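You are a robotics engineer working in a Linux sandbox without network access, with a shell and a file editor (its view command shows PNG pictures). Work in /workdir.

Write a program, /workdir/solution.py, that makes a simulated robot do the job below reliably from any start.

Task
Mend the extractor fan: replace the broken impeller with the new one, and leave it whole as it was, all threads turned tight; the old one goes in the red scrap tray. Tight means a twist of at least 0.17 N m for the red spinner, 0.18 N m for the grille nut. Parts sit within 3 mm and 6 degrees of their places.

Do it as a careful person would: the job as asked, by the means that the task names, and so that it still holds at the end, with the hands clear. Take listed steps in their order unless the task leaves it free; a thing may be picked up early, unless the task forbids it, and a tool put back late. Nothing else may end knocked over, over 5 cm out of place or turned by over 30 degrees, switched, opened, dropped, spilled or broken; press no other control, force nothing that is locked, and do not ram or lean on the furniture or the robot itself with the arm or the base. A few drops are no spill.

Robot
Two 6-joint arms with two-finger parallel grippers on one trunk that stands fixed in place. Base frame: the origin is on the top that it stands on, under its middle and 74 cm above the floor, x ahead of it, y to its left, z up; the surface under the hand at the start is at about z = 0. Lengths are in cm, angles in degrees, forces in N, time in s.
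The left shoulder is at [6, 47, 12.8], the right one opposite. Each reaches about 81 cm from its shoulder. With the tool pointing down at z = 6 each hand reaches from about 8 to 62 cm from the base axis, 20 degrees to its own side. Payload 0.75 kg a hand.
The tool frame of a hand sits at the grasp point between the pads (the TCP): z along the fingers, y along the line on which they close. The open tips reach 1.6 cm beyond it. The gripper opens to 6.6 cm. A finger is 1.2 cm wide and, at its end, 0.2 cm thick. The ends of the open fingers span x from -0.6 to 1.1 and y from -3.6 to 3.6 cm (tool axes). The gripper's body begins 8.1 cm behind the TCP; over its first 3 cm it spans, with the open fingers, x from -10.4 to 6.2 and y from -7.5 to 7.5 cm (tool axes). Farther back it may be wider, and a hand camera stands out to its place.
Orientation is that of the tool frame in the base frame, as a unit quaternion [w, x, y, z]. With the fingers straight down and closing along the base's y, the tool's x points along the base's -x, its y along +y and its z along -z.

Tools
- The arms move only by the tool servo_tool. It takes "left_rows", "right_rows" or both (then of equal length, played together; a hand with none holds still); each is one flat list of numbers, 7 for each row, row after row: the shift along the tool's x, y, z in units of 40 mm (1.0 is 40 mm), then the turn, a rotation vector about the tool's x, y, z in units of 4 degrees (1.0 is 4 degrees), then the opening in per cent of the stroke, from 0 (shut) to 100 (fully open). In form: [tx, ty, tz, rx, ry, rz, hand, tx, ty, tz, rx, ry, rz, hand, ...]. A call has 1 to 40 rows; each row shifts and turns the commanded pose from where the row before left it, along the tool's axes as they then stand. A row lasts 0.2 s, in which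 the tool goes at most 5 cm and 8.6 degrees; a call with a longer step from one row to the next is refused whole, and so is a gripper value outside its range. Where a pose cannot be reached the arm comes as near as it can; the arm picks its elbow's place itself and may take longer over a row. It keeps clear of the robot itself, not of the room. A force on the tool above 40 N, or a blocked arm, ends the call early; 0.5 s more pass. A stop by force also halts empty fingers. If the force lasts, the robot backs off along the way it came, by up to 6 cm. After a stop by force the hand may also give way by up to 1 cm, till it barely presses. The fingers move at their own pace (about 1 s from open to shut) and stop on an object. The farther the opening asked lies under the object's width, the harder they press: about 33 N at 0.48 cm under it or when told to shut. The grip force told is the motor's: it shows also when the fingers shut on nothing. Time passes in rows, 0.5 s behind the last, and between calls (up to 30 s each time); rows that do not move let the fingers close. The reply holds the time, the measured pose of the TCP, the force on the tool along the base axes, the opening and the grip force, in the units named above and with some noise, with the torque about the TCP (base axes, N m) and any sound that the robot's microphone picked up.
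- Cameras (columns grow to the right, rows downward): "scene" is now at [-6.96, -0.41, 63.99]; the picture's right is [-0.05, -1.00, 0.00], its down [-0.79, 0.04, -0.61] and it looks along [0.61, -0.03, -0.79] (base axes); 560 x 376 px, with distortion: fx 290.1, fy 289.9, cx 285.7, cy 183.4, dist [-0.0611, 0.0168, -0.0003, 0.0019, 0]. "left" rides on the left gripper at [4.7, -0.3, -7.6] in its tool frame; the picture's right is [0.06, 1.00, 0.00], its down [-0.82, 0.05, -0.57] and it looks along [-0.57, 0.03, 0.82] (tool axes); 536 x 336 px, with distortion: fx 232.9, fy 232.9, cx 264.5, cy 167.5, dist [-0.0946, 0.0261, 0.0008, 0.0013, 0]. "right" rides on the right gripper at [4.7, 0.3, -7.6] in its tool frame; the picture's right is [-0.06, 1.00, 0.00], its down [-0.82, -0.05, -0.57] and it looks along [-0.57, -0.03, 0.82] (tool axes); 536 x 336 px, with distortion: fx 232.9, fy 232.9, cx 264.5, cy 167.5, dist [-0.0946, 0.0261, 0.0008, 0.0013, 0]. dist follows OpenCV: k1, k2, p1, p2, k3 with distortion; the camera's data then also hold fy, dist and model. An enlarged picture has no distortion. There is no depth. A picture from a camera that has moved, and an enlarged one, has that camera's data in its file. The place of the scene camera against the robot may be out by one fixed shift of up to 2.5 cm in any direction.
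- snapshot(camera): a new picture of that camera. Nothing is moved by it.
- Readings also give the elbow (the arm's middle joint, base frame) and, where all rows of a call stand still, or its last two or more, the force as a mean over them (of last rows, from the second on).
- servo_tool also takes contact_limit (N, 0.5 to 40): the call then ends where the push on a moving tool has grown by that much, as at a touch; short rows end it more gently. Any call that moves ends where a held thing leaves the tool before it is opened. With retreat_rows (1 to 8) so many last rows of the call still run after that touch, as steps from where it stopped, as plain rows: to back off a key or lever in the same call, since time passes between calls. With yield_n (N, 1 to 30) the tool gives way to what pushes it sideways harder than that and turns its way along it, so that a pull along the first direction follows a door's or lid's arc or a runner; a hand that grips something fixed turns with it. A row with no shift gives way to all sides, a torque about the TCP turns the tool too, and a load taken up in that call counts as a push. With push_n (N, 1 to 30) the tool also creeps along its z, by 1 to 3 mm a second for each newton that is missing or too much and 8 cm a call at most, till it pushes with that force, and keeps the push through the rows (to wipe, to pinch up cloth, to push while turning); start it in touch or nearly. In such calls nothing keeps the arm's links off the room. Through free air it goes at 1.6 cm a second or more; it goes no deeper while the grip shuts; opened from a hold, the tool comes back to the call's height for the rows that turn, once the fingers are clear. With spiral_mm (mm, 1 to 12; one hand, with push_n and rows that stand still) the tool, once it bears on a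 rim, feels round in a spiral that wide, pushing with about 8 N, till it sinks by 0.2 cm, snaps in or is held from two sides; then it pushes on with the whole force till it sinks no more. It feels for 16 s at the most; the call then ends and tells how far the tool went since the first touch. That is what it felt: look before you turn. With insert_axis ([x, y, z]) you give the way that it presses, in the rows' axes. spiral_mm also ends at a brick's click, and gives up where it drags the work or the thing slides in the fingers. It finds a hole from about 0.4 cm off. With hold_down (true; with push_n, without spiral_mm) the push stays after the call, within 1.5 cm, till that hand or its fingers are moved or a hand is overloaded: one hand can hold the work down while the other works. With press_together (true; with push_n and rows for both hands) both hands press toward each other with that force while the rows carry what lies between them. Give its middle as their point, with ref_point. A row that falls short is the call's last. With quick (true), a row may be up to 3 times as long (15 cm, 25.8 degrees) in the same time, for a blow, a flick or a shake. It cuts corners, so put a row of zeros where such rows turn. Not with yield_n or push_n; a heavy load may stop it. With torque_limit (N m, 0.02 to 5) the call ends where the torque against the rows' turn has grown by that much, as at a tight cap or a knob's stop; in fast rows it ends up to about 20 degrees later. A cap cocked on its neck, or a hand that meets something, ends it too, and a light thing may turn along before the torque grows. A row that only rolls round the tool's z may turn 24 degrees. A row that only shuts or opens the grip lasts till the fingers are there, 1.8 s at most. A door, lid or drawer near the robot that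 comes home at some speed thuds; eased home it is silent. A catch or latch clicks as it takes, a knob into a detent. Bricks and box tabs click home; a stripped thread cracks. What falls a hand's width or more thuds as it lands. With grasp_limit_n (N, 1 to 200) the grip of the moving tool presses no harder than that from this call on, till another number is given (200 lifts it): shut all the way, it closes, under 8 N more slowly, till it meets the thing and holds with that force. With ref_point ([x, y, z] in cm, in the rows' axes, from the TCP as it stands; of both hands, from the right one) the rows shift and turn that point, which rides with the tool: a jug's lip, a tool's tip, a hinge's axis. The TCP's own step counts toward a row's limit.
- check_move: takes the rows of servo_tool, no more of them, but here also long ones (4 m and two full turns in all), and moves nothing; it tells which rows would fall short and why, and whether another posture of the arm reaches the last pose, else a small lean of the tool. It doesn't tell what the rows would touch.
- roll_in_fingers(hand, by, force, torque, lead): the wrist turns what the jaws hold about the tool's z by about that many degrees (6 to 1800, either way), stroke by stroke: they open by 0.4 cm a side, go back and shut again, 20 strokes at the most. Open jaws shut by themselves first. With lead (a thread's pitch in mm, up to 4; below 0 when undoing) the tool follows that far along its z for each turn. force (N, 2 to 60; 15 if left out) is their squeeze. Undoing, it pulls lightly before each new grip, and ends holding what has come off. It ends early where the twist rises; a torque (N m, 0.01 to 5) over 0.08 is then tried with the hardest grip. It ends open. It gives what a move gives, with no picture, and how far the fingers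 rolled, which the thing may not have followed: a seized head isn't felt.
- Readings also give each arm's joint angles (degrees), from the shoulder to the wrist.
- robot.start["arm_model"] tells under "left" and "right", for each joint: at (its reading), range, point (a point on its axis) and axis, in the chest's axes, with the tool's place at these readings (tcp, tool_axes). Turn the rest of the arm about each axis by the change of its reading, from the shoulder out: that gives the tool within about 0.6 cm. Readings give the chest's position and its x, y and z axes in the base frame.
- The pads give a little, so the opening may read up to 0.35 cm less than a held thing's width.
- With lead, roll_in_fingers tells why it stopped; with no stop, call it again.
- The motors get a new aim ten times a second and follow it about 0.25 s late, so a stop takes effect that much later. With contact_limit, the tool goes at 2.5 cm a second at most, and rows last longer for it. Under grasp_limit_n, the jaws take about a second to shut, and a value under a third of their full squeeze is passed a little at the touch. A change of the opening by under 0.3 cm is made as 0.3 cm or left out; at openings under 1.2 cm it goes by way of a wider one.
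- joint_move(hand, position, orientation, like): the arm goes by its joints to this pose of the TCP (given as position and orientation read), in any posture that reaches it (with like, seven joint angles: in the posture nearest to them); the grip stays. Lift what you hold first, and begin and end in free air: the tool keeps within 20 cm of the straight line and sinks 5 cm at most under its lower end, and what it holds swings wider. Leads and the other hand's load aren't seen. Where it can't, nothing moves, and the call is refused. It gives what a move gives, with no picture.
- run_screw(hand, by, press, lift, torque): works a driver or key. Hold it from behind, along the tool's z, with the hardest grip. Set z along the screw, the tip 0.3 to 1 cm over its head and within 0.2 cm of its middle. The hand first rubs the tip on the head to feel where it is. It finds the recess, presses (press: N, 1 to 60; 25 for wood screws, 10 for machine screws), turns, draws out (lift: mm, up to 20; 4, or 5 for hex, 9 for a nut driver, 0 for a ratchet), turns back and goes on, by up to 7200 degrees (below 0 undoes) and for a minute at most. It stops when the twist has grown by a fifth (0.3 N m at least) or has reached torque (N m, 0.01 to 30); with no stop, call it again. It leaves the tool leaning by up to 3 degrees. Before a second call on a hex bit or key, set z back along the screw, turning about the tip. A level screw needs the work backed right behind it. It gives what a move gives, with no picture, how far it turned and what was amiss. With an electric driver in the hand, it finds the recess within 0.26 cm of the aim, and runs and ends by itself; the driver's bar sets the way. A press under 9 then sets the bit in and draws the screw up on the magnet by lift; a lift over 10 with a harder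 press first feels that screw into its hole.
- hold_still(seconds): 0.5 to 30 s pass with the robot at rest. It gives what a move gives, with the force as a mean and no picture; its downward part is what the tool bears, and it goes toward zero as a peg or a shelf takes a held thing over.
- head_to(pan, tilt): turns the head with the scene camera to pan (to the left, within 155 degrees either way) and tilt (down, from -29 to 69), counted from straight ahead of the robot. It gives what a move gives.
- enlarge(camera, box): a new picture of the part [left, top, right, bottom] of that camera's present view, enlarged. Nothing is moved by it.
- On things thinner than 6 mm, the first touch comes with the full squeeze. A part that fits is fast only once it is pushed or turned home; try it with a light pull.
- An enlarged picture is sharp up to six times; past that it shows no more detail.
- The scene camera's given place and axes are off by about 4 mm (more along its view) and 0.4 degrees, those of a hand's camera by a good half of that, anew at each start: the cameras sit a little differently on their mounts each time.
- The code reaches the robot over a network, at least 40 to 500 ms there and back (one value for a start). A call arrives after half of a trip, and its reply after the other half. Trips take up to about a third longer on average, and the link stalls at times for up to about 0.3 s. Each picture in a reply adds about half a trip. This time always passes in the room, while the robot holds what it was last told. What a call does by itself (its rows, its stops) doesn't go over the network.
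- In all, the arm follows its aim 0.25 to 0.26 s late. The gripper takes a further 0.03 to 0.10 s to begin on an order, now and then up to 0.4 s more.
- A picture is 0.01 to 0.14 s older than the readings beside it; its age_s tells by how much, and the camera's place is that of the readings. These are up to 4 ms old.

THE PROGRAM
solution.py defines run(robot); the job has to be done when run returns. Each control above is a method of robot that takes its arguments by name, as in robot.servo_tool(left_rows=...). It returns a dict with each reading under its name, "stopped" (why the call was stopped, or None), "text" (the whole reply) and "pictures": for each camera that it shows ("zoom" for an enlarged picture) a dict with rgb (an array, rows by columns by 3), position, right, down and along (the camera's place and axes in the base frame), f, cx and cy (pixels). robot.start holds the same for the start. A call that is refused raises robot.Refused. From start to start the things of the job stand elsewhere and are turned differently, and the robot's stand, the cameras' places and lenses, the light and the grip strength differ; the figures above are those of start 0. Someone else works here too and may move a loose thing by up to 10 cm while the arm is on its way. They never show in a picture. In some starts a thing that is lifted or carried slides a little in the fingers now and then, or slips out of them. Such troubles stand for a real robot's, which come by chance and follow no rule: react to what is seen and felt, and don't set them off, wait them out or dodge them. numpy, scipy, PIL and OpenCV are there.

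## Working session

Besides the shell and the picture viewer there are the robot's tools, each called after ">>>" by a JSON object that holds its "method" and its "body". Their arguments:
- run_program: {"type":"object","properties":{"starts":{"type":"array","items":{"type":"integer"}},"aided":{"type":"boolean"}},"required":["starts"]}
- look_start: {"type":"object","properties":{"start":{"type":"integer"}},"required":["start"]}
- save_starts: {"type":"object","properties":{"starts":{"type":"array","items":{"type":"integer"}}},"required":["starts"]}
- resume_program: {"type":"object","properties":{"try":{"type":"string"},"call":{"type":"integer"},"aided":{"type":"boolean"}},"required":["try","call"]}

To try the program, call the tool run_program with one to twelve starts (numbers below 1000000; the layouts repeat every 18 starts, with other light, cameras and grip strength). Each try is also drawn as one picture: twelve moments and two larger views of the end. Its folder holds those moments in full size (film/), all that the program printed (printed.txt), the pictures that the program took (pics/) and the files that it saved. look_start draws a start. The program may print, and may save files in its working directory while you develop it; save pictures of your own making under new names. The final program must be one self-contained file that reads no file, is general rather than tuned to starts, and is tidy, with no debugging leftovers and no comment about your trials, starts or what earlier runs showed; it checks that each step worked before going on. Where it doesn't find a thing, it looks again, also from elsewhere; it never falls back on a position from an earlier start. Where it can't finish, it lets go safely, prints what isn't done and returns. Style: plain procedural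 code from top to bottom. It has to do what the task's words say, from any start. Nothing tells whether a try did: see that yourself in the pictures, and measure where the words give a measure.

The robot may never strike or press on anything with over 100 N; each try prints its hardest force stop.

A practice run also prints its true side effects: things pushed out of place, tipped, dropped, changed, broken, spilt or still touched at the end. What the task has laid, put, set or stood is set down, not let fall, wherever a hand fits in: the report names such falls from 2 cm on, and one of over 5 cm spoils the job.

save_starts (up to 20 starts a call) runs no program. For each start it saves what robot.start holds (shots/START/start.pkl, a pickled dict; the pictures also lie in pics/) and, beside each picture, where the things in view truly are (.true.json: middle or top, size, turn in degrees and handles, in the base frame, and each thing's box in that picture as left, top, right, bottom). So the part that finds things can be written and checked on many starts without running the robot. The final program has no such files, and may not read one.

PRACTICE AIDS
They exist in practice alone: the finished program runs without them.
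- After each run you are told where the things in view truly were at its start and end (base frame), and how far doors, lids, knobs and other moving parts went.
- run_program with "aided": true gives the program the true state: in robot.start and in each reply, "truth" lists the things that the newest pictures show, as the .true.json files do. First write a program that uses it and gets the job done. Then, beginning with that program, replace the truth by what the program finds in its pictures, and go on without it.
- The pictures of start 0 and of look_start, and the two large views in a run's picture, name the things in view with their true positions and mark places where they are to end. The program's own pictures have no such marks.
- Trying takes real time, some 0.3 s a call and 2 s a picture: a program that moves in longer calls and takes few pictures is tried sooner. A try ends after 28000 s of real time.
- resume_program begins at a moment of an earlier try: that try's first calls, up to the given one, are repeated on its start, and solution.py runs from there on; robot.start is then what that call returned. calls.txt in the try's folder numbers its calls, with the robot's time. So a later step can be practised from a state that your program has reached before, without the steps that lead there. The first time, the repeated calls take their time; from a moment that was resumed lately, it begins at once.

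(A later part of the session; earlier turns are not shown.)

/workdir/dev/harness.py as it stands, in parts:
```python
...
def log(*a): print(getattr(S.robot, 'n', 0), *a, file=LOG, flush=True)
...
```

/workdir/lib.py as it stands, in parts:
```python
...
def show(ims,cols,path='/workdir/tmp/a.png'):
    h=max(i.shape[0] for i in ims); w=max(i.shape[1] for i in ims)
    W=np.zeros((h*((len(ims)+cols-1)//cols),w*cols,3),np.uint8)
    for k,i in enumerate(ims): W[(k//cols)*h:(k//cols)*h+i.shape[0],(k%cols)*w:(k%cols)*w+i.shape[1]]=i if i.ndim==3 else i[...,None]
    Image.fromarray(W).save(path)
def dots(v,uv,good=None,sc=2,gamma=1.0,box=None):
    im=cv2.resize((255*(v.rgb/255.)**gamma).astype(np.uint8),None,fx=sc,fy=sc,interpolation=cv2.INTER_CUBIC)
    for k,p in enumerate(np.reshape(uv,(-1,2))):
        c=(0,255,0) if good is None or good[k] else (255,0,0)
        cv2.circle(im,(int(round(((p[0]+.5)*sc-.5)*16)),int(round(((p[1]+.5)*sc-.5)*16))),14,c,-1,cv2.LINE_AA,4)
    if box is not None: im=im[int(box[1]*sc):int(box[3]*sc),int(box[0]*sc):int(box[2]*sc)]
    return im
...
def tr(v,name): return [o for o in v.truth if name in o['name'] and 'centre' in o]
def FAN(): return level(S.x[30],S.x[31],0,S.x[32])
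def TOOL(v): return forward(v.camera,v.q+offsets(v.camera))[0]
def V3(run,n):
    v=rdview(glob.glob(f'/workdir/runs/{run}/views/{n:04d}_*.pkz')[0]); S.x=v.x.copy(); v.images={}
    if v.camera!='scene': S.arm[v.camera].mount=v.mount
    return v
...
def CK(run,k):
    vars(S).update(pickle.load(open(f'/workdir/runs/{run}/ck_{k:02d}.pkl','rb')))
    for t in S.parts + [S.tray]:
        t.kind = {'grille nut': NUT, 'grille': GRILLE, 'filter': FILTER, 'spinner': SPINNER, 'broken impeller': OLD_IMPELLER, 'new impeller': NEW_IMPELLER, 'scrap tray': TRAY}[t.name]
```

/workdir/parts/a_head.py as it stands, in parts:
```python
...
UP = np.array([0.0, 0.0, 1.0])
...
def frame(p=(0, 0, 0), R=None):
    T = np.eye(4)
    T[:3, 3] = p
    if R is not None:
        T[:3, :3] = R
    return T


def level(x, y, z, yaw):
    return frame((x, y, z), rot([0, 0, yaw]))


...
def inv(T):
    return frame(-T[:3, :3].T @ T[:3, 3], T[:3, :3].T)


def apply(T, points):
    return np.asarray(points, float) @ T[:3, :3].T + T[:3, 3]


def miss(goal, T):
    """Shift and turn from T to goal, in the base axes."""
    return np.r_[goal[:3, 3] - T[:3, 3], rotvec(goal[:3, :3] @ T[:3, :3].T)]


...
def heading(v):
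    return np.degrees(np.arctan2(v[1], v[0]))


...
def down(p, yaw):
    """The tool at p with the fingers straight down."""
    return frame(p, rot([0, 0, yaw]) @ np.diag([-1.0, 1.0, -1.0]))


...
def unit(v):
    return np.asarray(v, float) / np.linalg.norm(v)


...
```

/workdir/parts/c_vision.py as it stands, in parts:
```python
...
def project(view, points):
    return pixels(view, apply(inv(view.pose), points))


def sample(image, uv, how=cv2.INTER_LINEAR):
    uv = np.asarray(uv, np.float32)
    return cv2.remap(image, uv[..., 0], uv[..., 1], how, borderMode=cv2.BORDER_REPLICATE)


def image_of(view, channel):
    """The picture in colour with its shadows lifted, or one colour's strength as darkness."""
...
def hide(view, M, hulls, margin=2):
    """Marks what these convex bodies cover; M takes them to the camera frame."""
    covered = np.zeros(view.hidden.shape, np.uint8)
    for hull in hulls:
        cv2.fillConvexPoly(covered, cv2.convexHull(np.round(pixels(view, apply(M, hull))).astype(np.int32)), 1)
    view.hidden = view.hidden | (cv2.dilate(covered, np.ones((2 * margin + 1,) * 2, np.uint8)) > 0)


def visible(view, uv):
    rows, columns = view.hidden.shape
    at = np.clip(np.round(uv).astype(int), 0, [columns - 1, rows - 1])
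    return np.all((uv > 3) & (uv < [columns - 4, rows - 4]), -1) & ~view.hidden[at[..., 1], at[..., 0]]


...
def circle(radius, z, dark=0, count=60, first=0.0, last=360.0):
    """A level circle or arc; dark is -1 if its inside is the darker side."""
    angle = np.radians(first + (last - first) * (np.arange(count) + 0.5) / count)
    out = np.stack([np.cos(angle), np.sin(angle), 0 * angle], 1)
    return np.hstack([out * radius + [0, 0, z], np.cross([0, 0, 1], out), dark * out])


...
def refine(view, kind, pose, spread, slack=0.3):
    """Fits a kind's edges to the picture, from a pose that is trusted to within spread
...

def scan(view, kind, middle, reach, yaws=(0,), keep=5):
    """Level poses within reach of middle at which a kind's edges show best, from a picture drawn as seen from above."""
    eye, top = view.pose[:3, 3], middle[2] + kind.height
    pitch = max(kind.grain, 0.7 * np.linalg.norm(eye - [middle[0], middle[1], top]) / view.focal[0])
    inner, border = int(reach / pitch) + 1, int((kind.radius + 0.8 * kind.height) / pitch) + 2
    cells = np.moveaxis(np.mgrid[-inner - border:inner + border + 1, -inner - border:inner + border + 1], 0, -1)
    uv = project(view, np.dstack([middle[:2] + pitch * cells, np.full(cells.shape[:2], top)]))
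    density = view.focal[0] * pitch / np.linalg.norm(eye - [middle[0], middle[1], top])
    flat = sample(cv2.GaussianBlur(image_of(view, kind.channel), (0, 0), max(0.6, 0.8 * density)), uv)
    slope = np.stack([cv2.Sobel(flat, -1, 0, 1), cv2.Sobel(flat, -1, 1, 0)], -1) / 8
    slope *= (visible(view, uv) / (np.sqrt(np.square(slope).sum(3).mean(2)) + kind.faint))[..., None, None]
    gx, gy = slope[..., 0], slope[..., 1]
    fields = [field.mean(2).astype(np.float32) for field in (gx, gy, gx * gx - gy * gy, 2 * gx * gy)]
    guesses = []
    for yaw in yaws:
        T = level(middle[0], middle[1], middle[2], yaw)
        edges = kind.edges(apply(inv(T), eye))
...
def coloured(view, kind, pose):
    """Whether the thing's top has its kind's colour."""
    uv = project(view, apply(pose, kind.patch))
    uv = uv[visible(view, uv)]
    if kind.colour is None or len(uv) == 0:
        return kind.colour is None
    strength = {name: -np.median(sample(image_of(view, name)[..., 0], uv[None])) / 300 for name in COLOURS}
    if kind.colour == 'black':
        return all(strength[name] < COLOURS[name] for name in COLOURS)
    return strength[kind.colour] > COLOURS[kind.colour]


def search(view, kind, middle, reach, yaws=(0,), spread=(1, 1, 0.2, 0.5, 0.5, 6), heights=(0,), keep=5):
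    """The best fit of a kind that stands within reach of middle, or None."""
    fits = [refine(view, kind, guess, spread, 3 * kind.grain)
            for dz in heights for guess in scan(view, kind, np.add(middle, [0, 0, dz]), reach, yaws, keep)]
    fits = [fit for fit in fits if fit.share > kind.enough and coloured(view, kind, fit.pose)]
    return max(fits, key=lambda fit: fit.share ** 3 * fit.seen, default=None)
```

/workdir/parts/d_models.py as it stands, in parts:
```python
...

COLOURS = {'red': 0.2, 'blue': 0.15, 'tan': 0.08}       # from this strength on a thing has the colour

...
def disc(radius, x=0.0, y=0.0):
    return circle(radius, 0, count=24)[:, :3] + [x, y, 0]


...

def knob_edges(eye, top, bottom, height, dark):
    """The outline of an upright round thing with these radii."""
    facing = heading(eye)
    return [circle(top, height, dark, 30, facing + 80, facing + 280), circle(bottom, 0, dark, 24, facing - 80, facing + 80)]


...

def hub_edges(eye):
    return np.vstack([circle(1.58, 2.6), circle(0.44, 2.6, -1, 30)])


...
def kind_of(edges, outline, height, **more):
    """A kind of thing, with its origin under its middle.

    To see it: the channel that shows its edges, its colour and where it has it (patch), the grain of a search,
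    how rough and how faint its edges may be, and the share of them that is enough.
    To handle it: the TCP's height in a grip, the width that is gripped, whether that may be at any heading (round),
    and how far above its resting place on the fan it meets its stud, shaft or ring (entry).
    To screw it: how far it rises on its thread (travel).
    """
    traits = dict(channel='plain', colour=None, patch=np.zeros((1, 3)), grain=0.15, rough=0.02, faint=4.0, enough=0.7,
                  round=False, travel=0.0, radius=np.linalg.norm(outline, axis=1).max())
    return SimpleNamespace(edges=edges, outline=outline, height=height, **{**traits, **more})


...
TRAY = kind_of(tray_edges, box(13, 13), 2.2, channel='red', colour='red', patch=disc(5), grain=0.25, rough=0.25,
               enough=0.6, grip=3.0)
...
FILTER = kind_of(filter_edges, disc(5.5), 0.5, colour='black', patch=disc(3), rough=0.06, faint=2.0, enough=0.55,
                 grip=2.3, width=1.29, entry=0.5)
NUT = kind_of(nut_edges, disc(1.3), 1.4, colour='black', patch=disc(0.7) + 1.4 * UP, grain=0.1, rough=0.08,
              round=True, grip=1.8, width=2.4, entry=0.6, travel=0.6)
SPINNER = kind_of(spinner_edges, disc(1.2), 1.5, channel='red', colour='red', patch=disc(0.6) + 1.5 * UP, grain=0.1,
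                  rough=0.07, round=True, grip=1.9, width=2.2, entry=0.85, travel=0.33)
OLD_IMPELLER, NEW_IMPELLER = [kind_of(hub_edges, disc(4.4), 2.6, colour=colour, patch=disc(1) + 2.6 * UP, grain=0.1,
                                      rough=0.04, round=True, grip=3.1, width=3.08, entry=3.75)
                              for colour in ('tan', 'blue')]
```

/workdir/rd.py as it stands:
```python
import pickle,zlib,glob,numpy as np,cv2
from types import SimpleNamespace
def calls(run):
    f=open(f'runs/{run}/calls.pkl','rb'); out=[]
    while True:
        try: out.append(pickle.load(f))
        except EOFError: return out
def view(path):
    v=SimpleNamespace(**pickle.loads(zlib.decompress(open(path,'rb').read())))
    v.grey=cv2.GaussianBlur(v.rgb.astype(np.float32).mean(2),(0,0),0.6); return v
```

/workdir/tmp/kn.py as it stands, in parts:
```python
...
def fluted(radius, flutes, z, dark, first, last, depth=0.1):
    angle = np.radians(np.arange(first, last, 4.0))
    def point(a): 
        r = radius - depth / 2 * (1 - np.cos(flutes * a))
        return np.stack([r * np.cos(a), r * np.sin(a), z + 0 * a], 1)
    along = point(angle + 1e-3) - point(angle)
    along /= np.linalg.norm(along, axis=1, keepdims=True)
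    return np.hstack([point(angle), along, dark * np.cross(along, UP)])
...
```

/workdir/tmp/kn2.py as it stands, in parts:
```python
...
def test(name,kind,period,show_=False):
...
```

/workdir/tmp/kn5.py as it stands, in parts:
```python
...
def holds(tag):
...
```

View /workdir/tmp/a.png

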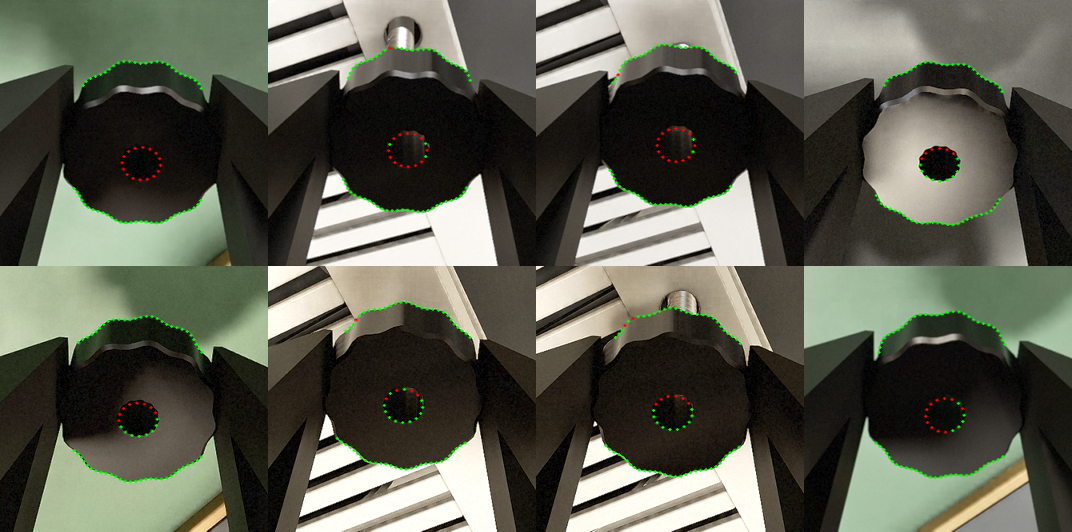

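```bash
cd /workdir && cp -r parts parts_ctx4 && python3 - <<'E'
import re
p='parts/d_models.py'; s=open(p).read()
a=s.index('def knob_edges'); b=s.index('def hub_edges')
s=s[:a]+'''def fluted(radius, flutes, z, first, last):
    """An arc of a knob's wavy rim."""
    angle = np.radians(np.arange(first, last, 4.0))
    here, there = [(radius - 0.032 * (1 - np.cos(flutes * a))) * np.array([np.cos(a), np.sin(a), 0 * a])
                   for a in (angle, angle + 1e-3)]
    return np.hstack([here.T + z * UP, ((there - here) / np.linalg.norm(there - here, axis=0)).T, 0 * here.T])


def nut_edges(eye):
    facing = heading(eye)
    return np.vstack([fluted(1.3, 12, 1.34, facing + 80, facing + 280), fluted(1.3, 12, 0.32, facing - 75, facing + 75),
                      circle(0.3, 1.43, count=12)])


def spinner_edges(eye):
    return np.vstack([circle(1.02, 1.53), fluted(1.2, 10, 0.08, heading(eye) - 75, heading(eye) + 75)])


'''+s[b:]
s=s.replace("""    traits = dict(channel='plain', colour=None,""","""    traits = dict(phases=(0,), channel='plain', colour=None,""")
s=s.replace("grain=0.1, rough=0.08,\n              round=True,","grain=0.1, rough=0.03,\n              phases=(0, 7.5, 15, 22.5), enough=0.6, round=True,")
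s=s.replace("1.5, channel='red', colour='red', patch=disc(0.6) + 1.5 * UP, grain=0.1,\n                  rough=0.07, round=True,","1.5, colour='red', patch=disc(0.6) + 1.5 * UP, grain=0.1,\n                  rough=0.03, phases=(0, 9, 18, 27), enough=0.55, round=True,")
open(p,'w').write(s)
p='parts/c_vision.py'; s=open(p).read()
s=s.replace('''def scan(view''','''def match(view, kind, pose, spread, slack):
    """The same for a thing whose flutes may stand any way."""
    fits = [refine(view, kind, pose @ level(0, 0, 0, phase), spread, slack) for phase in kind.phases]
    return max(fits, key=lambda fit: fit.share)


def scan(view''')
s=s.replace("fits = [refine(view, kind, guess, spread, 3 * kind.grain)","fits = [match(view, kind, guess, spread, 3 * kind.grain)")
s=s.replace("cv2.GaussianBlur(image_of(view, kind.channel), (0, 0), max(0.6, 0.8 * density))","cv2.GaussianBlur(image_of(view, 'red' if kind.colour == 'red' else 'plain'), (0, 0), max(0.6, 0.8 * density))")
open(p,'w').write(s)
E
cat > tmp/sp1.py <<'E'
import sys,pickle; sys.path.insert(0,'/workdir')
from lib import *
import ast,re
for tag,kind,tn in (('grille nut',NUT,'nut'),('spinner',SPINNER,'spinner')):
  kind.enough=0.2
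  for run in ('020_start0','020_start14','020_start1','020_start7','021_start7','019_start7'):
    CK(run if run[:3]=='020' else '020_start7',0); seen=set(); out=[]
    for l in open(f'/workdir/runs/{run}/log.txt'):
        w=l.split()
        if len(w)>1 and w[1]=='spy' and "'%s'"%tag in l and w[0] not in seen:
            seen.add(w[0]); v=V3(run,int(w[0]))
            pose=[float(x) for x in re.search(r'(True|False)\)?, \[([^\]]*)\]',l).group(2).split(',')]
            os_=[o for o in tr(v,tn) if o['foot_top_z'][0]<2]
            if not os_: continue
            o=min(os_,key=lambda o:np.hypot(o['centre'][0]-pose[0],o['centre'][1]-pose[1]))
            mid=np.array(pose[:3]); far=np.hypot(o['centre'][0]-pose[0],o['centre'][1]-pose[1])>2.3
            f=search(v,kind,mid,1.5 if v.dist is None else 14,[0],(1,1,.3,1,1,6))
            s='%s%s:%.2f z%.2f'%('Z' if v.dist is None else '',w[0],f.share,f.pose[2,3]-mid[2]) if f else w[0]+':none'
            if f and v.dist is not None:
                s+=' d%.1f'%np.hypot(*(f.pose[:2,3]-o['centre'][:2]))
                for k in range(2):
                    hide(v,inv(v.pose)@f.pose,[np.vstack([kind.outline,kind.outline+1.5*UP])])
                    f=search(v,kind,mid,14,[0],(1,1,.3,1,1,6))
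                    if not f: break
                    if min(np.hypot(*(f.pose[:2,3]-o['centre'][:2])) for o in tr(v,tn))>2: s+=' F%.2f'%f.share; break
            out.append(s)
    print(tn,run[4:],'; '.join(out[:12]))
E
OMP_NUM_THREADS=2 python3 tmp/sp1.py
```

```text
nut start0 723:0.95 z0.02 d8.0 F0.54; 725:1.00 z-0.08 d0.5 F0.40; Z728:0.89 z0.17; 978:0.87 z0.36 d0.6 F0.20; Z981:0.87 z-0.01
nut start14 636:0.89 z0.18 d0.3 F0.37; Z639:0.83 z0.15
nut start1 649:0.87 z0.19 d0.3 F0.34; Z652:0.74 z-0.06; 925:0.92 z0.40 d0.3 F0.31; 928:none; 930:0.27 z0.01 d10.7 F0.28; 932:0.39 z0.02 d10.6 F0.32; 934:0.74 z-0.64 d0.1 F0.37; 936:0.38 z0.03 d11.1 F0.32; Z939:0.21 z0.39; 941:0.93 z0.42 d0.3 F0.27; Z944:0.21 z0.54; 946:0.91 z0.32 d0.2 F0.34
nut start7 721:1.00 z-0.18 d6.3 F0.27; 723:1.00 z-0.48 d6.4 F0.39; Z726:0.95 z0.15; 985:0.96 z0.07 d1.1 F0.33; Z988:0.63 z-0.56
nut start7 
nut start7 
spinner start0 508:0.93 z0.12 d0.6; Z511:0.84 z0.36
spinner start14 449:0.78 z0.60 d0.4; Z452:0.80 z0.28
spinner start1 450:0.93 z0.09 d0.3; Z453:0.61 z0.52
spinner start7 468:0.65 z0.28 d1.2; 470:0.55 z-0.08 d1.5; Z473:0.98 z-0.01
spinner start7 
spinner start7 
```

```bash
cd /workdir && grep -E "spy|set_down|sink" runs/020_start1/log.txt | awk '($1>240 && $1<262) || ($1>920 && $1<946)' | cut -c1-170; grep -E "spy" runs/020_start7/log.txt | awk '($1>980)' | cut -c1-170; cat > tmp/sp2.py <<'E'
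import sys,pickle; sys.path.insert(0,'/workdir')
from lib import *
ims=[]
for run,n,mid,kind in (('020_start1',928,None,NUT),('020_start7',988,None,NUT),('020_start1',453,None,SPINNER),('020_start7',470,None,SPINNER)):
    CK(run,0); v=V3(run,n); T=TOOL(v)
    o=min([o for o in tr(v,'nut' if kind is NUT else 'spinner') if o['foot_top_z'][0]<2],key=lambda o:np.hypot(*(T[:2,3]-o['centre'][:2])))
    print(o, T[:3,3], 'x drift', FAN()[:2,3]-tr(v,'housing')[0]['centre'][:2] if tr(v,'housing') else '')
    kind.enough=.1
    for z in (-.6,-.3,0,.3,.6):
        f=search(v,kind,np.r_[o['centre'][:2],o['foot_top_z'][0]+z],2.5,[0],(1,1,.3,1,1,6)); print(' ',z,f and (round(f.share,2),f.pose[:3,3]))
        if z==0 and f: 
            c=f.uv.mean(0); ims.append(dots(v,f.uv,f.good,.8,.7,(100,0,436,336)) if v.dist is None else dots(v,f.uv,f.good,6,.7,(c[0]-22,c[1]-22,c[0]+22,c[1]+22)))
show(ims,4)
E
OMP_NUM_THREADS=2 python3 tmp/sp2.py
```

```text
251 sink ([2.55, 1.52], [3.7, 27.42, 1.92, -67.17, 0.22], [-0.2, 0.5, 1.3])
254 set_down ('left', 'grille nut', True, 'T[gril [3.6, 27.3] z0.0 y28.0 t0]')
925 spy (925, 'grille nut', 2.5, True, [9.15, 26.91, 0.17, -0.01, 0.0], 'T[gril [9.0, 26.8] z0.0 y-147.0 t0]')
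928 spy (928, 'grille nut', 1.5, False, [9.15, 26.91, 0.17, -0.01, 0.0], 'T[gril [9.0, 26.8] z0.0 y-147.0 t0]')
930 spy (930, 'grille nut', 2.5, False, [9.15, 26.91, 0.17, -0.01, 0.0], 'T[gril [9.0, 26.8] z0.0 y-147.0 t0]')
930 spy (930, 'grille nut', 14, False, [9.15, 26.91, 0.17, -0.01, 0.0], 'T[gril [9.0, 26.8] z0.0 y-147.0 t0]')
932 spy (932, 'grille nut', 2.5, False, [9.15, 26.91, 0.17, -0.01, 0.0], 'T[gril [9.0, 26.8] z0.0 y-147.0 t0]')
932 spy (932, 'grille nut', 14, False, [9.15, 26.91, 0.17, -0.01, 0.0], 'T[gril [9.0, 26.8] z0.0 y-147.0 t0]')
934 spy (934, 'grille nut', 2.5, False, [9.15, 26.91, 0.17, -0.01, 0.0], 'T[gril [9.0, 26.8] z0.0 y-147.0 t0]')
934 spy (934, 'grille nut', 14, False, [9.15, 26.91, 0.17, -0.01, 0.0], 'T[gril [9.0, 26.8] z0.0 y-147.0 t0]')
936 spy (936, 'grille nut', 2.5, True, [9.21, 26.85, 0.18, -0.0, 0.0], 'T[gril [9.0, 26.8] z0.0 y-147.0 t0]')
939 spy (939, 'grille nut', 1.5, False, [9.21, 26.85, 0.18, -0.0, 0.0], 'T[gril [9.0, 26.8] z0.0 y-147.0 t0]')
941 spy (941, 'grille nut', 2.5, True, [9.17, 26.89, 0.19, -0.01, 0.0], 'T[gril [9.0, 26.8] z0.0 y-147.0 t0]')
944 spy (944, 'grille nut', 1.5, False, [9.17, 26.89, 0.19, -0.01, 0.0], 'T[gril [9.0, 26.8] z0.0 y-147.0 t0]')
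985 spy (985, 'grille nut', 2.5, True, [10.85, 30.01, -0.01, -0.0, 0.0], 'T[gril [9.7, 30.1] z0.0 y-141.0 t0]')
988 spy (988, 'grille nut', 1.5, True, [11.07, 30.2, -0.01, -0.0, 0.0], 'T[gril [9.7, 30.1] z0.0 y-141.0 t0]')
{'name': 'grille nut', 'centre': [9.0, 26.8, 0.7], 'size': [2.6, 2.6, 1.4], 'yaw': -147.0, 'tilt': 0, 'foot_top_z': [0.0, 1.4]} [ 8.94 26.86  4.91] x drift [0.18 0.32]
  -0.6 (np.float64(0.23), array([ 9.09, 27.57, -0.57]))
  -0.3 (np.float64(0.24), array([ 9.07, 27.58, -0.52]))
  0 (np.float64(0.2), array([ 8.98, 27.64, -0.32]))
  0.3 (np.float64(0.21), array([ 8.61, 27.87,  0.45]))
  0.6 (np.float64(0.22), array([ 8.59, 27.89,  0.51]))
{'name': 'grille nut', 'centre': [9.7, 30.1, 0.7], 'size': [2.6, 2.6, 1.4], 'yaw': -141.0, 'tilt': 0, 'foot_top_z': [0.0, 1.4]} [10.86 29.64  4.75] x drift [1.7  0.48]
  -0.6 (np.float64(0.58), array([11.2 , 29.91, -0.65]))
  -0.3 (np.float64(0.6), array([11.19, 29.92, -0.62]))
  0 (np.float64(0.61), array([11.19, 29.94, -0.58]))
  0.3 (np.float64(0.62), array([11.18, 29.95, -0.55]))
  0.6 (np.float64(0.86), array([11.04, 30.24,  0.06]))
{'name': 'red spinner', 'centre': [19.8, 8.9, 1.5], 'size': [2.4, 2.4, 1.5], 'yaw': -173.0, 'tilt': 0, 'foot_top_z': [0.7, 2.2]} [19.93  9.05  5.95] x drift [0.49 0.52]
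  -0.6 (np.float64(0.72), array([19.87,  9.23,  1.21]))
  -0.3 (np.float64(0.71), array([19.87,  9.23,  1.22]))
  0 (np.float64(0.61), array([19.85,  9.26,  1.38]))
  0.3 (np.float64(0.6), array([19.84,  9.26,  1.4 ]))
  0.6 (np.float64(0.64), array([19.84,  9.27,  1.42]))
{'name': 'red spinner', 'centre': [29.5, 20.4, 1.5], 'size': [2.4, 2.4, 1.5], 'yaw': 164.0, 'tilt': 0, 'foot_top_z': [0.7, 2.2]} [29.24 17.99 19.32] x drift [1.64 0.26]
  -0.6 (np.float64(0.55), array([30.98, 20.99,  0.22]))
  -0.3 (np.float64(0.55), array([30.96, 20.92,  0.45]))
  0 (np.float64(0.59), array([30.93, 20.84,  0.7 ]))
  0.3 (np.float64(0.55), array([30.9 , 20.77,  0.93]))
  0.6 (np.float64(0.55), array([30.89, 20.68,  1.2 ]))
```

View /workdir/tmp/a.png

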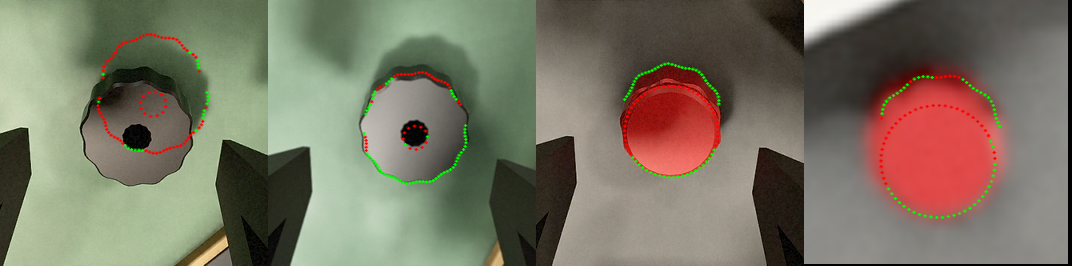

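```bash
cd /workdir && python3 - <<'E'
p='parts/d_models.py'; s=open(p).read()
s=s.replace("""    return np.vstack([circle(1.02, 1.53), fluted(1.2, 10, 0.08, heading(eye) - 75, heading(eye) + 75)])""",
"""    facing = heading(eye)
    return np.vstack([fluted(1.2, 10, 1.27, facing + 80, facing + 280), fluted(1.2, 10, 0.08, facing - 75, facing + 75),
                      circle(1.02, 1.53, count=24)])""")
open(p,'w').write(s)
p='parts/c_vision.py'; s=open(p).read()
a=s.index('def match'); b=s.index('def scan')
s=s[:a]+'''def match(view, kind, pose, spread, slack):
    """The same from several beginnings for a knob: its flutes may stand any way, and its rims lie close together."""
    ray = unit(apply(pose, kind.height * UP) - view.pose[:3, 3])
    nearer = (0, -0.3, 0.3) if len(kind.phases) > 1 else (0,)
    fits = [refine(view, kind, frame(by * ray) @ pose @ level(0, 0, 0, phase), spread, slack)
            for phase in kind.phases for by in nearer]
    return max(fits, key=lambda fit: fit.share)


'''+s[b:]
s=s.replace("return all(strength[name] < COLOURS[name] for name in COLOURS)","return max(strength.values()) < 0.17")
open(p,'w').write(s)
E
cat > tmp/sp3.py <<'E'
import sys,pickle; sys.path.insert(0,'/workdir')
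from lib import *
CK('020_start1',0); v=V3('020_start1',928); P=level(9.15,26.91,.17,0)
uv=project(v,apply(P,NUT.patch)); print({name: -np.median(sample(image_of(v, name)[..., 0], uv[None])) / 300 for name in COLOURS})
E
python3 tmp/sp3.py; time OMP_NUM_THREADS=2 python3 tmp/sp1.py
```

```text
{'red': np.float32(0.03768644), 'blue': np.float32(-0.082797244), 'tan': np.float32(0.082797244)}
nut start0 723:0.95 z0.14 d7.9 F0.54; 725:1.00 z-0.08 d0.5 F0.40; Z728:0.90 z0.17; 978:0.89 z0.45 d0.6 F0.21; Z981:0.88 z-0.01
nut start14 636:0.89 z0.18 d0.3 F0.40; Z639:0.83 z0.16
nut start1 649:0.99 z0.33 d5.5 F0.39; Z652:0.74 z-0.06; 925:0.94 z0.52 d0.3 F0.32; Z928:0.93 z0.24; 930:0.90 z0.48 d0.3 F0.29; 932:1.00 z0.20 d0.1 F0.39; 934:0.84 z-0.85 d0.0 F0.37; 936:0.90 z0.53 d0.3 F0.39; Z939:0.92 z0.23; 941:0.93 z0.50 d0.3 F0.38; Z944:0.91 z0.23; 946:0.92 z0.45 d0.2 F0.36
nut start7 721:1.00 z-0.18 d6.3 F0.30; 723:1.00 z-0.62 d6.5 F0.45; Z726:0.95 z0.14; 985:0.96 z0.07 d1.1 F0.34; Z988:0.89 z0.05
nut start7 
nut start7 
spinner start0 508:0.88 z0.22 d0.6; Z511:0.93 z0.24
spinner start14 449:0.88 z0.40 d0.4; Z452:0.93 z0.21
spinner start1 450:0.81 z0.18 d0.3; Z453:0.93 z0.15
spinner start7 468:0.85 z0.33 d1.2; 470:0.74 z-0.34 d1.5; Z473:0.93 z0.05
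spinner start7 
spinner start7 
real	0m34.957s
user	0m34.562s
sys	0m0.341s
```

```bash
cd /workdir && sed -i 's/fluted(1.3, 12/fluted(1.315, 12/g; s/fluted(1.2, 10/fluted(1.22, 10/g; s/circle(1.02, 1.53/circle(1.035, 1.53/; s/enough=0.55, round=True/enough=0.62, round=True/; s/enough=0.6, round=True/enough=0.62, round=True/' parts/d_models.py && cat > tmp/co.py <<'E'
import sys,pickle,re; sys.path.insert(0,'/workdir'); sys.path.insert(0,'/workdir/tmp')
from kn5 import *
for tag,k,per in (('T[spin',SPINNER,36),('T[gril',NUT,30)):
    r=[]
    for name,v,depth,tilt in holds(tag):
        f=match(v,k,inv(down((0,0,k.grip),0)),(.3,.3,.3,.5,.5,5),.3); r.append([f.share,f.pose[0,3],f.pose[2,3]-depth])
    print(tag,np.mean(r,0),np.std(r,0),np.min(r,0))
for name,k,per in (('nut',NUT,30),('spinner',SPINNER,36)):
    r=test(name,k,per); print(name,r.mean(0),r.std(0),np.sort(r[:,0])[:3])
for tag,kind in (('broken impeller',OLD_IMPELLER),('new impeller',NEW_IMPELLER),('spinner',SPINNER),('grille nut',NUT),('filter',FILTER),('scrap tray',TRAY)):
  out=[]
  for run in ('020_start0','020_start14','020_start1','020_start7'):
    CK(run,0)
    for l in open(f'/workdir/runs/{run}/log.txt'):
        w=l.split()
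        if len(w)>1 and w[1]=='spy' and "'%s'"%tag in l and 'True' in l:
            v=V3(run,int(w[0])); p=[float(x) for x in re.search(r'(True|False)\)?, \[([^\]]*)\]',l).group(2).split(',')]
            uv=project(v,apply(level(*p[:4]),kind.patch)); uv=uv[visible(v,uv)]
            out.append([-np.median(sample(image_of(v, name)[..., 0], uv[None])) / 300 for name in COLOURS])
  print(tag,len(out),np.min(out,0),np.max(out,0))
E
OMP_NUM_THREADS=2 python3 tmp/co.py
```

```text
T[spin [ 0.91 -0.04 -0.11] [0.06 0.12 0.11] [ 0.81 -0.24 -0.3 ]
T[gril [ 0.88 -0.04 -0.06] [0.05 0.07 0.09] [ 0.78 -0.25 -0.25]
nut [0.86 1.   0.01 0.03 0.03 0.17] [0.06 0.01 0.09 0.06 0.05 0.96] [0.73 0.76 0.76]
spinner [0.81 1.   0.04 0.   0.15 0.92] [ 0.07  0.01  0.03  0.02  0.06 16.19] [0.69 0.69 0.71]
broken impeller 9 [ 0.05 -0.21  0.16] [ 0.08 -0.16  0.18]
new impeller 12 [-0.43  0.21 -0.43] [-0.21  0.43 -0.21]
spinner 8 [ 0.26 -0.66  0.05] [ 0.66 -0.27  0.07]
grille nut 20 [ 0.01 -0.08  0.03] [ 0.04 -0.03  0.08]
filter 8 [ 0.01 -0.06  0.02] [ 0.03 -0.02  0.06]
scrap tray 4 [ 0.45 -0.57  0.06] [ 0.57 -0.46  0.07]
```

```bash
cd /workdir && python3 - <<'E'
p='parts/d_models.py'; s=open(p).read()
s=s.replace("COLOURS = {'red': 0.2, 'blue': 0.15, 'tan': 0.08} ","COLOURS = {'red': 0.13, 'blue': 0.1, 'tan': 0.08} ")
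open(p,'w').write(s)
p='parts/c_vision.py'; s=open(p).read()
s=s.replace("return max(strength.values()) < 0.17","return strength['red'] < COLOURS['red'] and strength['blue'] < COLOURS['blue']")
open(p,'w').write(s)
E
cat > tmp/dr.py <<'E'
import sys,pickle,re; sys.path.insert(0,'/workdir')
from lib import *
for run in ('020_start0','020_start14','020_start1','020_start7'):
    CK(run,0); C={c[0]:c for c in calls(run)} if isinstance(calls(run),list) else calls(run)
    L=[l for l in open(f'/workdir/runs/{run}/log.txt')]
    out=[]; k=0
    for i,l in enumerate(L):
        w=l.split()
        if '=====' in l: k=int(w[2])
        if len(w)>1 and w[1]=='sink' and k>=6:
            j=i-1
            while L[j].split()[1]=='!!': j-=1
            if L[j].split()[1]!='settle': continue
            m=[float(x) for x in re.findall(r'-?\d+\.\d+',L[j])]; a,b=int(L[j].split()[0]),int(w[0])
            d=float(re.findall(r'-?\d+\.\d+',l)[0])
            if d>2.1 and k not in (6,9) or k>9 and d>1.5: continue
            while 'left_position' not in C[a][3]: a-=1
            h='left' if 'left_rows' in C[a+1][2] else 'right'
            p0=np.array(C[a][3][h+'_position'])
            tr_=[np.array(C[n][3][h+'_position'])-p0 for n in range(a+1,min(b,a+2)+1)]
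            out.append('k%d n%d miss(%.2f,%.2f) '%(k,a,m[0],m[1])+' '.join('[%.2f %.2f %.2f]'%tuple(t) for t in tr_)+' left %s'%re.findall(r'-?\d+\.\d+',l)[1])
    print(run); print('\n'.join(out))
E
python3 tmp/dr.py
```

```text
020_start0
k6 n435 miss(0.05,0.07) [0.01 -0.02 -0.44] [-0.01 0.03 -0.86] left 0.25
k6 n465 miss(-0.01,0.06) [0.02 -0.08 -0.62] [0.04 -0.12 -1.22] left 0.01
k6 n494 miss(0.04,0.10) [0.00 0.02 -0.72] [0.05 -0.08 -1.16] left 0.37
k7 n537 miss(-0.08,0.05) [0.01 0.00 -0.46] [-0.02 -0.04 -0.91] left 0.23
k7 n549 miss(0.01,0.05) [0.04 -0.07 -0.51] [0.07 0.01 -1.28] left 0.04
k8 n647 miss(-0.01,-0.01) [0.05 -0.16 -0.20] [0.05 -0.01 -0.19] left 0.89
k8 n664 miss(-0.05,0.07) [-0.01 -0.03 -0.68] [-0.02 -0.04 -0.83] left 0.16
k9 n677 miss(-0.08,0.01) [0.12 -0.01 -0.54] [0.12 -0.04 -1.08] left -0.03
k9 n697 miss(0.02,0.00) [-0.07 0.01 -0.35] [-0.11 0.07 -1.26] left 0.22
k10 n748 miss(-0.02,-0.02) [-0.15 0.25 -0.10] left 0.94
k10 n757 miss(0.03,-0.00) [0.07 -0.14 -0.82] [0.11 -0.12 -0.97] left 0.27
k11 n996 miss(0.01,0.02) [-0.10 -0.05 -0.60] [-0.12 0.00 -0.72] left 0.39
020_start14
k6 n416 miss(-0.07,0.00) [-0.02 0.04 -0.59] [0.11 -0.14 -1.29] left 0.05
k6 n436 miss(0.01,-0.03) [0.10 0.09 -0.68] [0.11 0.08 -1.28] left -0.0
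k7 n453 miss(-0.03,-0.05) [0.05 -0.03 -0.51] [0.05 -0.06 -1.09] left 0.05
k7 n472 miss(0.01,-0.01) [0.01 -0.03 -0.59] [0.02 -0.03 -1.02] left 0.24
k8 n550 miss(0.02,0.11) [0.12 -0.09 -0.63] [0.13 -0.18 -1.25] left 0.09
k8 n572 miss(-0.02,-0.02) [0.00 0.03 -0.71] [0.03 -0.04 -0.79] left 0.25
k9 n584 miss(0.08,0.08) [0.02 0.05 -0.52] [0.02 0.01 -1.02] left 0.1
k9 n610 miss(-0.11,-0.01) [0.05 -0.03 -0.57] [0.07 -0.07 -1.09] left 0.21
k10 n658 miss(-0.02,-0.01) [-0.06 -0.07 -0.68] [-0.07 -0.04 -0.98] left 0.24
020_start1
k6 n412 miss(-0.08,0.05) [-0.02 -0.04 -0.61] [0.07 -0.14 -1.25] left -0.03
k6 n437 miss(0.01,0.03) [0.10 -0.01 -0.69] [0.09 -0.06 -1.54] left 0.35
k7 n477 miss(0.09,-0.07) [0.06 -0.04 -0.91] [0.05 0.01 -1.11] left 0.28
k8 n559 miss(0.05,0.01) [-0.03 0.01 -0.56] [-0.05 0.03 -1.13] left 0.1
k8 n583 miss(-0.03,0.00) [0.03 -0.11 -0.57] [0.04 -0.12 -0.62] left 0.31
k9 n598 miss(-0.01,0.08) [0.09 0.09 -0.56] [0.07 -0.07 -0.98] left 0.02
k9 n621 miss(0.01,-0.03) [-0.01 -0.04 -0.71] [-0.01 -0.05 -1.14] left 0.2
k10 n677 miss(0.07,-0.01) [0.08 -0.09 -0.26] [0.09 -0.11 -0.27] left 0.92
k10 n690 miss(-0.01,-0.01) [0.06 -0.16 -0.29] [0.13 -0.24 -0.31] left 0.89
k10 n700 miss(-0.01,-0.03) [0.10 -0.20 -0.18] [0.06 -0.08 -0.14] left 0.92
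k10 n714 miss(-0.08,-0.01) [-0.04 -0.05 -0.92] [-0.04 -0.03 -0.92] left 0.28
020_start7
k6 n408 miss(0.04,-0.01) [-0.11 -0.11 -0.73] [0.07 0.06 -1.26] left 0.08
k6 n433 miss(-0.07,0.01) [-0.06 0.23 -1.08] [-0.03 -0.08 -1.44] left 0.16
k6 n455 miss(-0.03,-0.02) [0.01 -0.04 -0.60] [-0.03 0.01 -1.08] left 0.07
k7 n493 miss(-0.04,-0.01) [0.01 -0.04 -0.43] [0.04 0.00 -1.06] left 0.3
k7 n504 miss(-0.08,-0.02) [0.01 -0.12 -0.59] [0.04 -0.01 -1.14] left 0.03
k8 n633 miss(-0.04,0.13) [-0.02 -0.13 -0.26] [0.01 -0.21 -0.34] left 0.83
k8 n648 miss(0.02,0.01) [0.04 -0.04 -0.21] [0.07 0.00 -0.39] left 0.57
k8 n662 miss(0.01,0.03) [0.07 -0.13 -0.29] [0.10 -0.16 -0.33] left 0.75
k8 n670 miss(0.02,0.03) [0.03 -0.03 -0.57] [0.02 -0.05 -0.74] left 0.34
k9 n686 miss(0.04,-0.04) [0.05 0.07 -0.73] [0.04 0.00 -1.35] left 0.18
k9 n709 miss(0.00,0.03) [0.08 0.03 -0.70] [0.11 0.03 -1.17] left 0.22
k10 n744 miss(0.01,0.00) [0.02 -0.22 -0.24] [0.08 -0.27 -0.25] left 0.83
k10 n756 miss(0.02,-0.01) [-0.04 0.00 -0.61] [-0.01 0.03 -0.96] left 0.22
k11 n1012 miss(0.04,0.03) [0.01 -0.01 -0.47] [-0.01 0.02 -0.95] left 0.22
```

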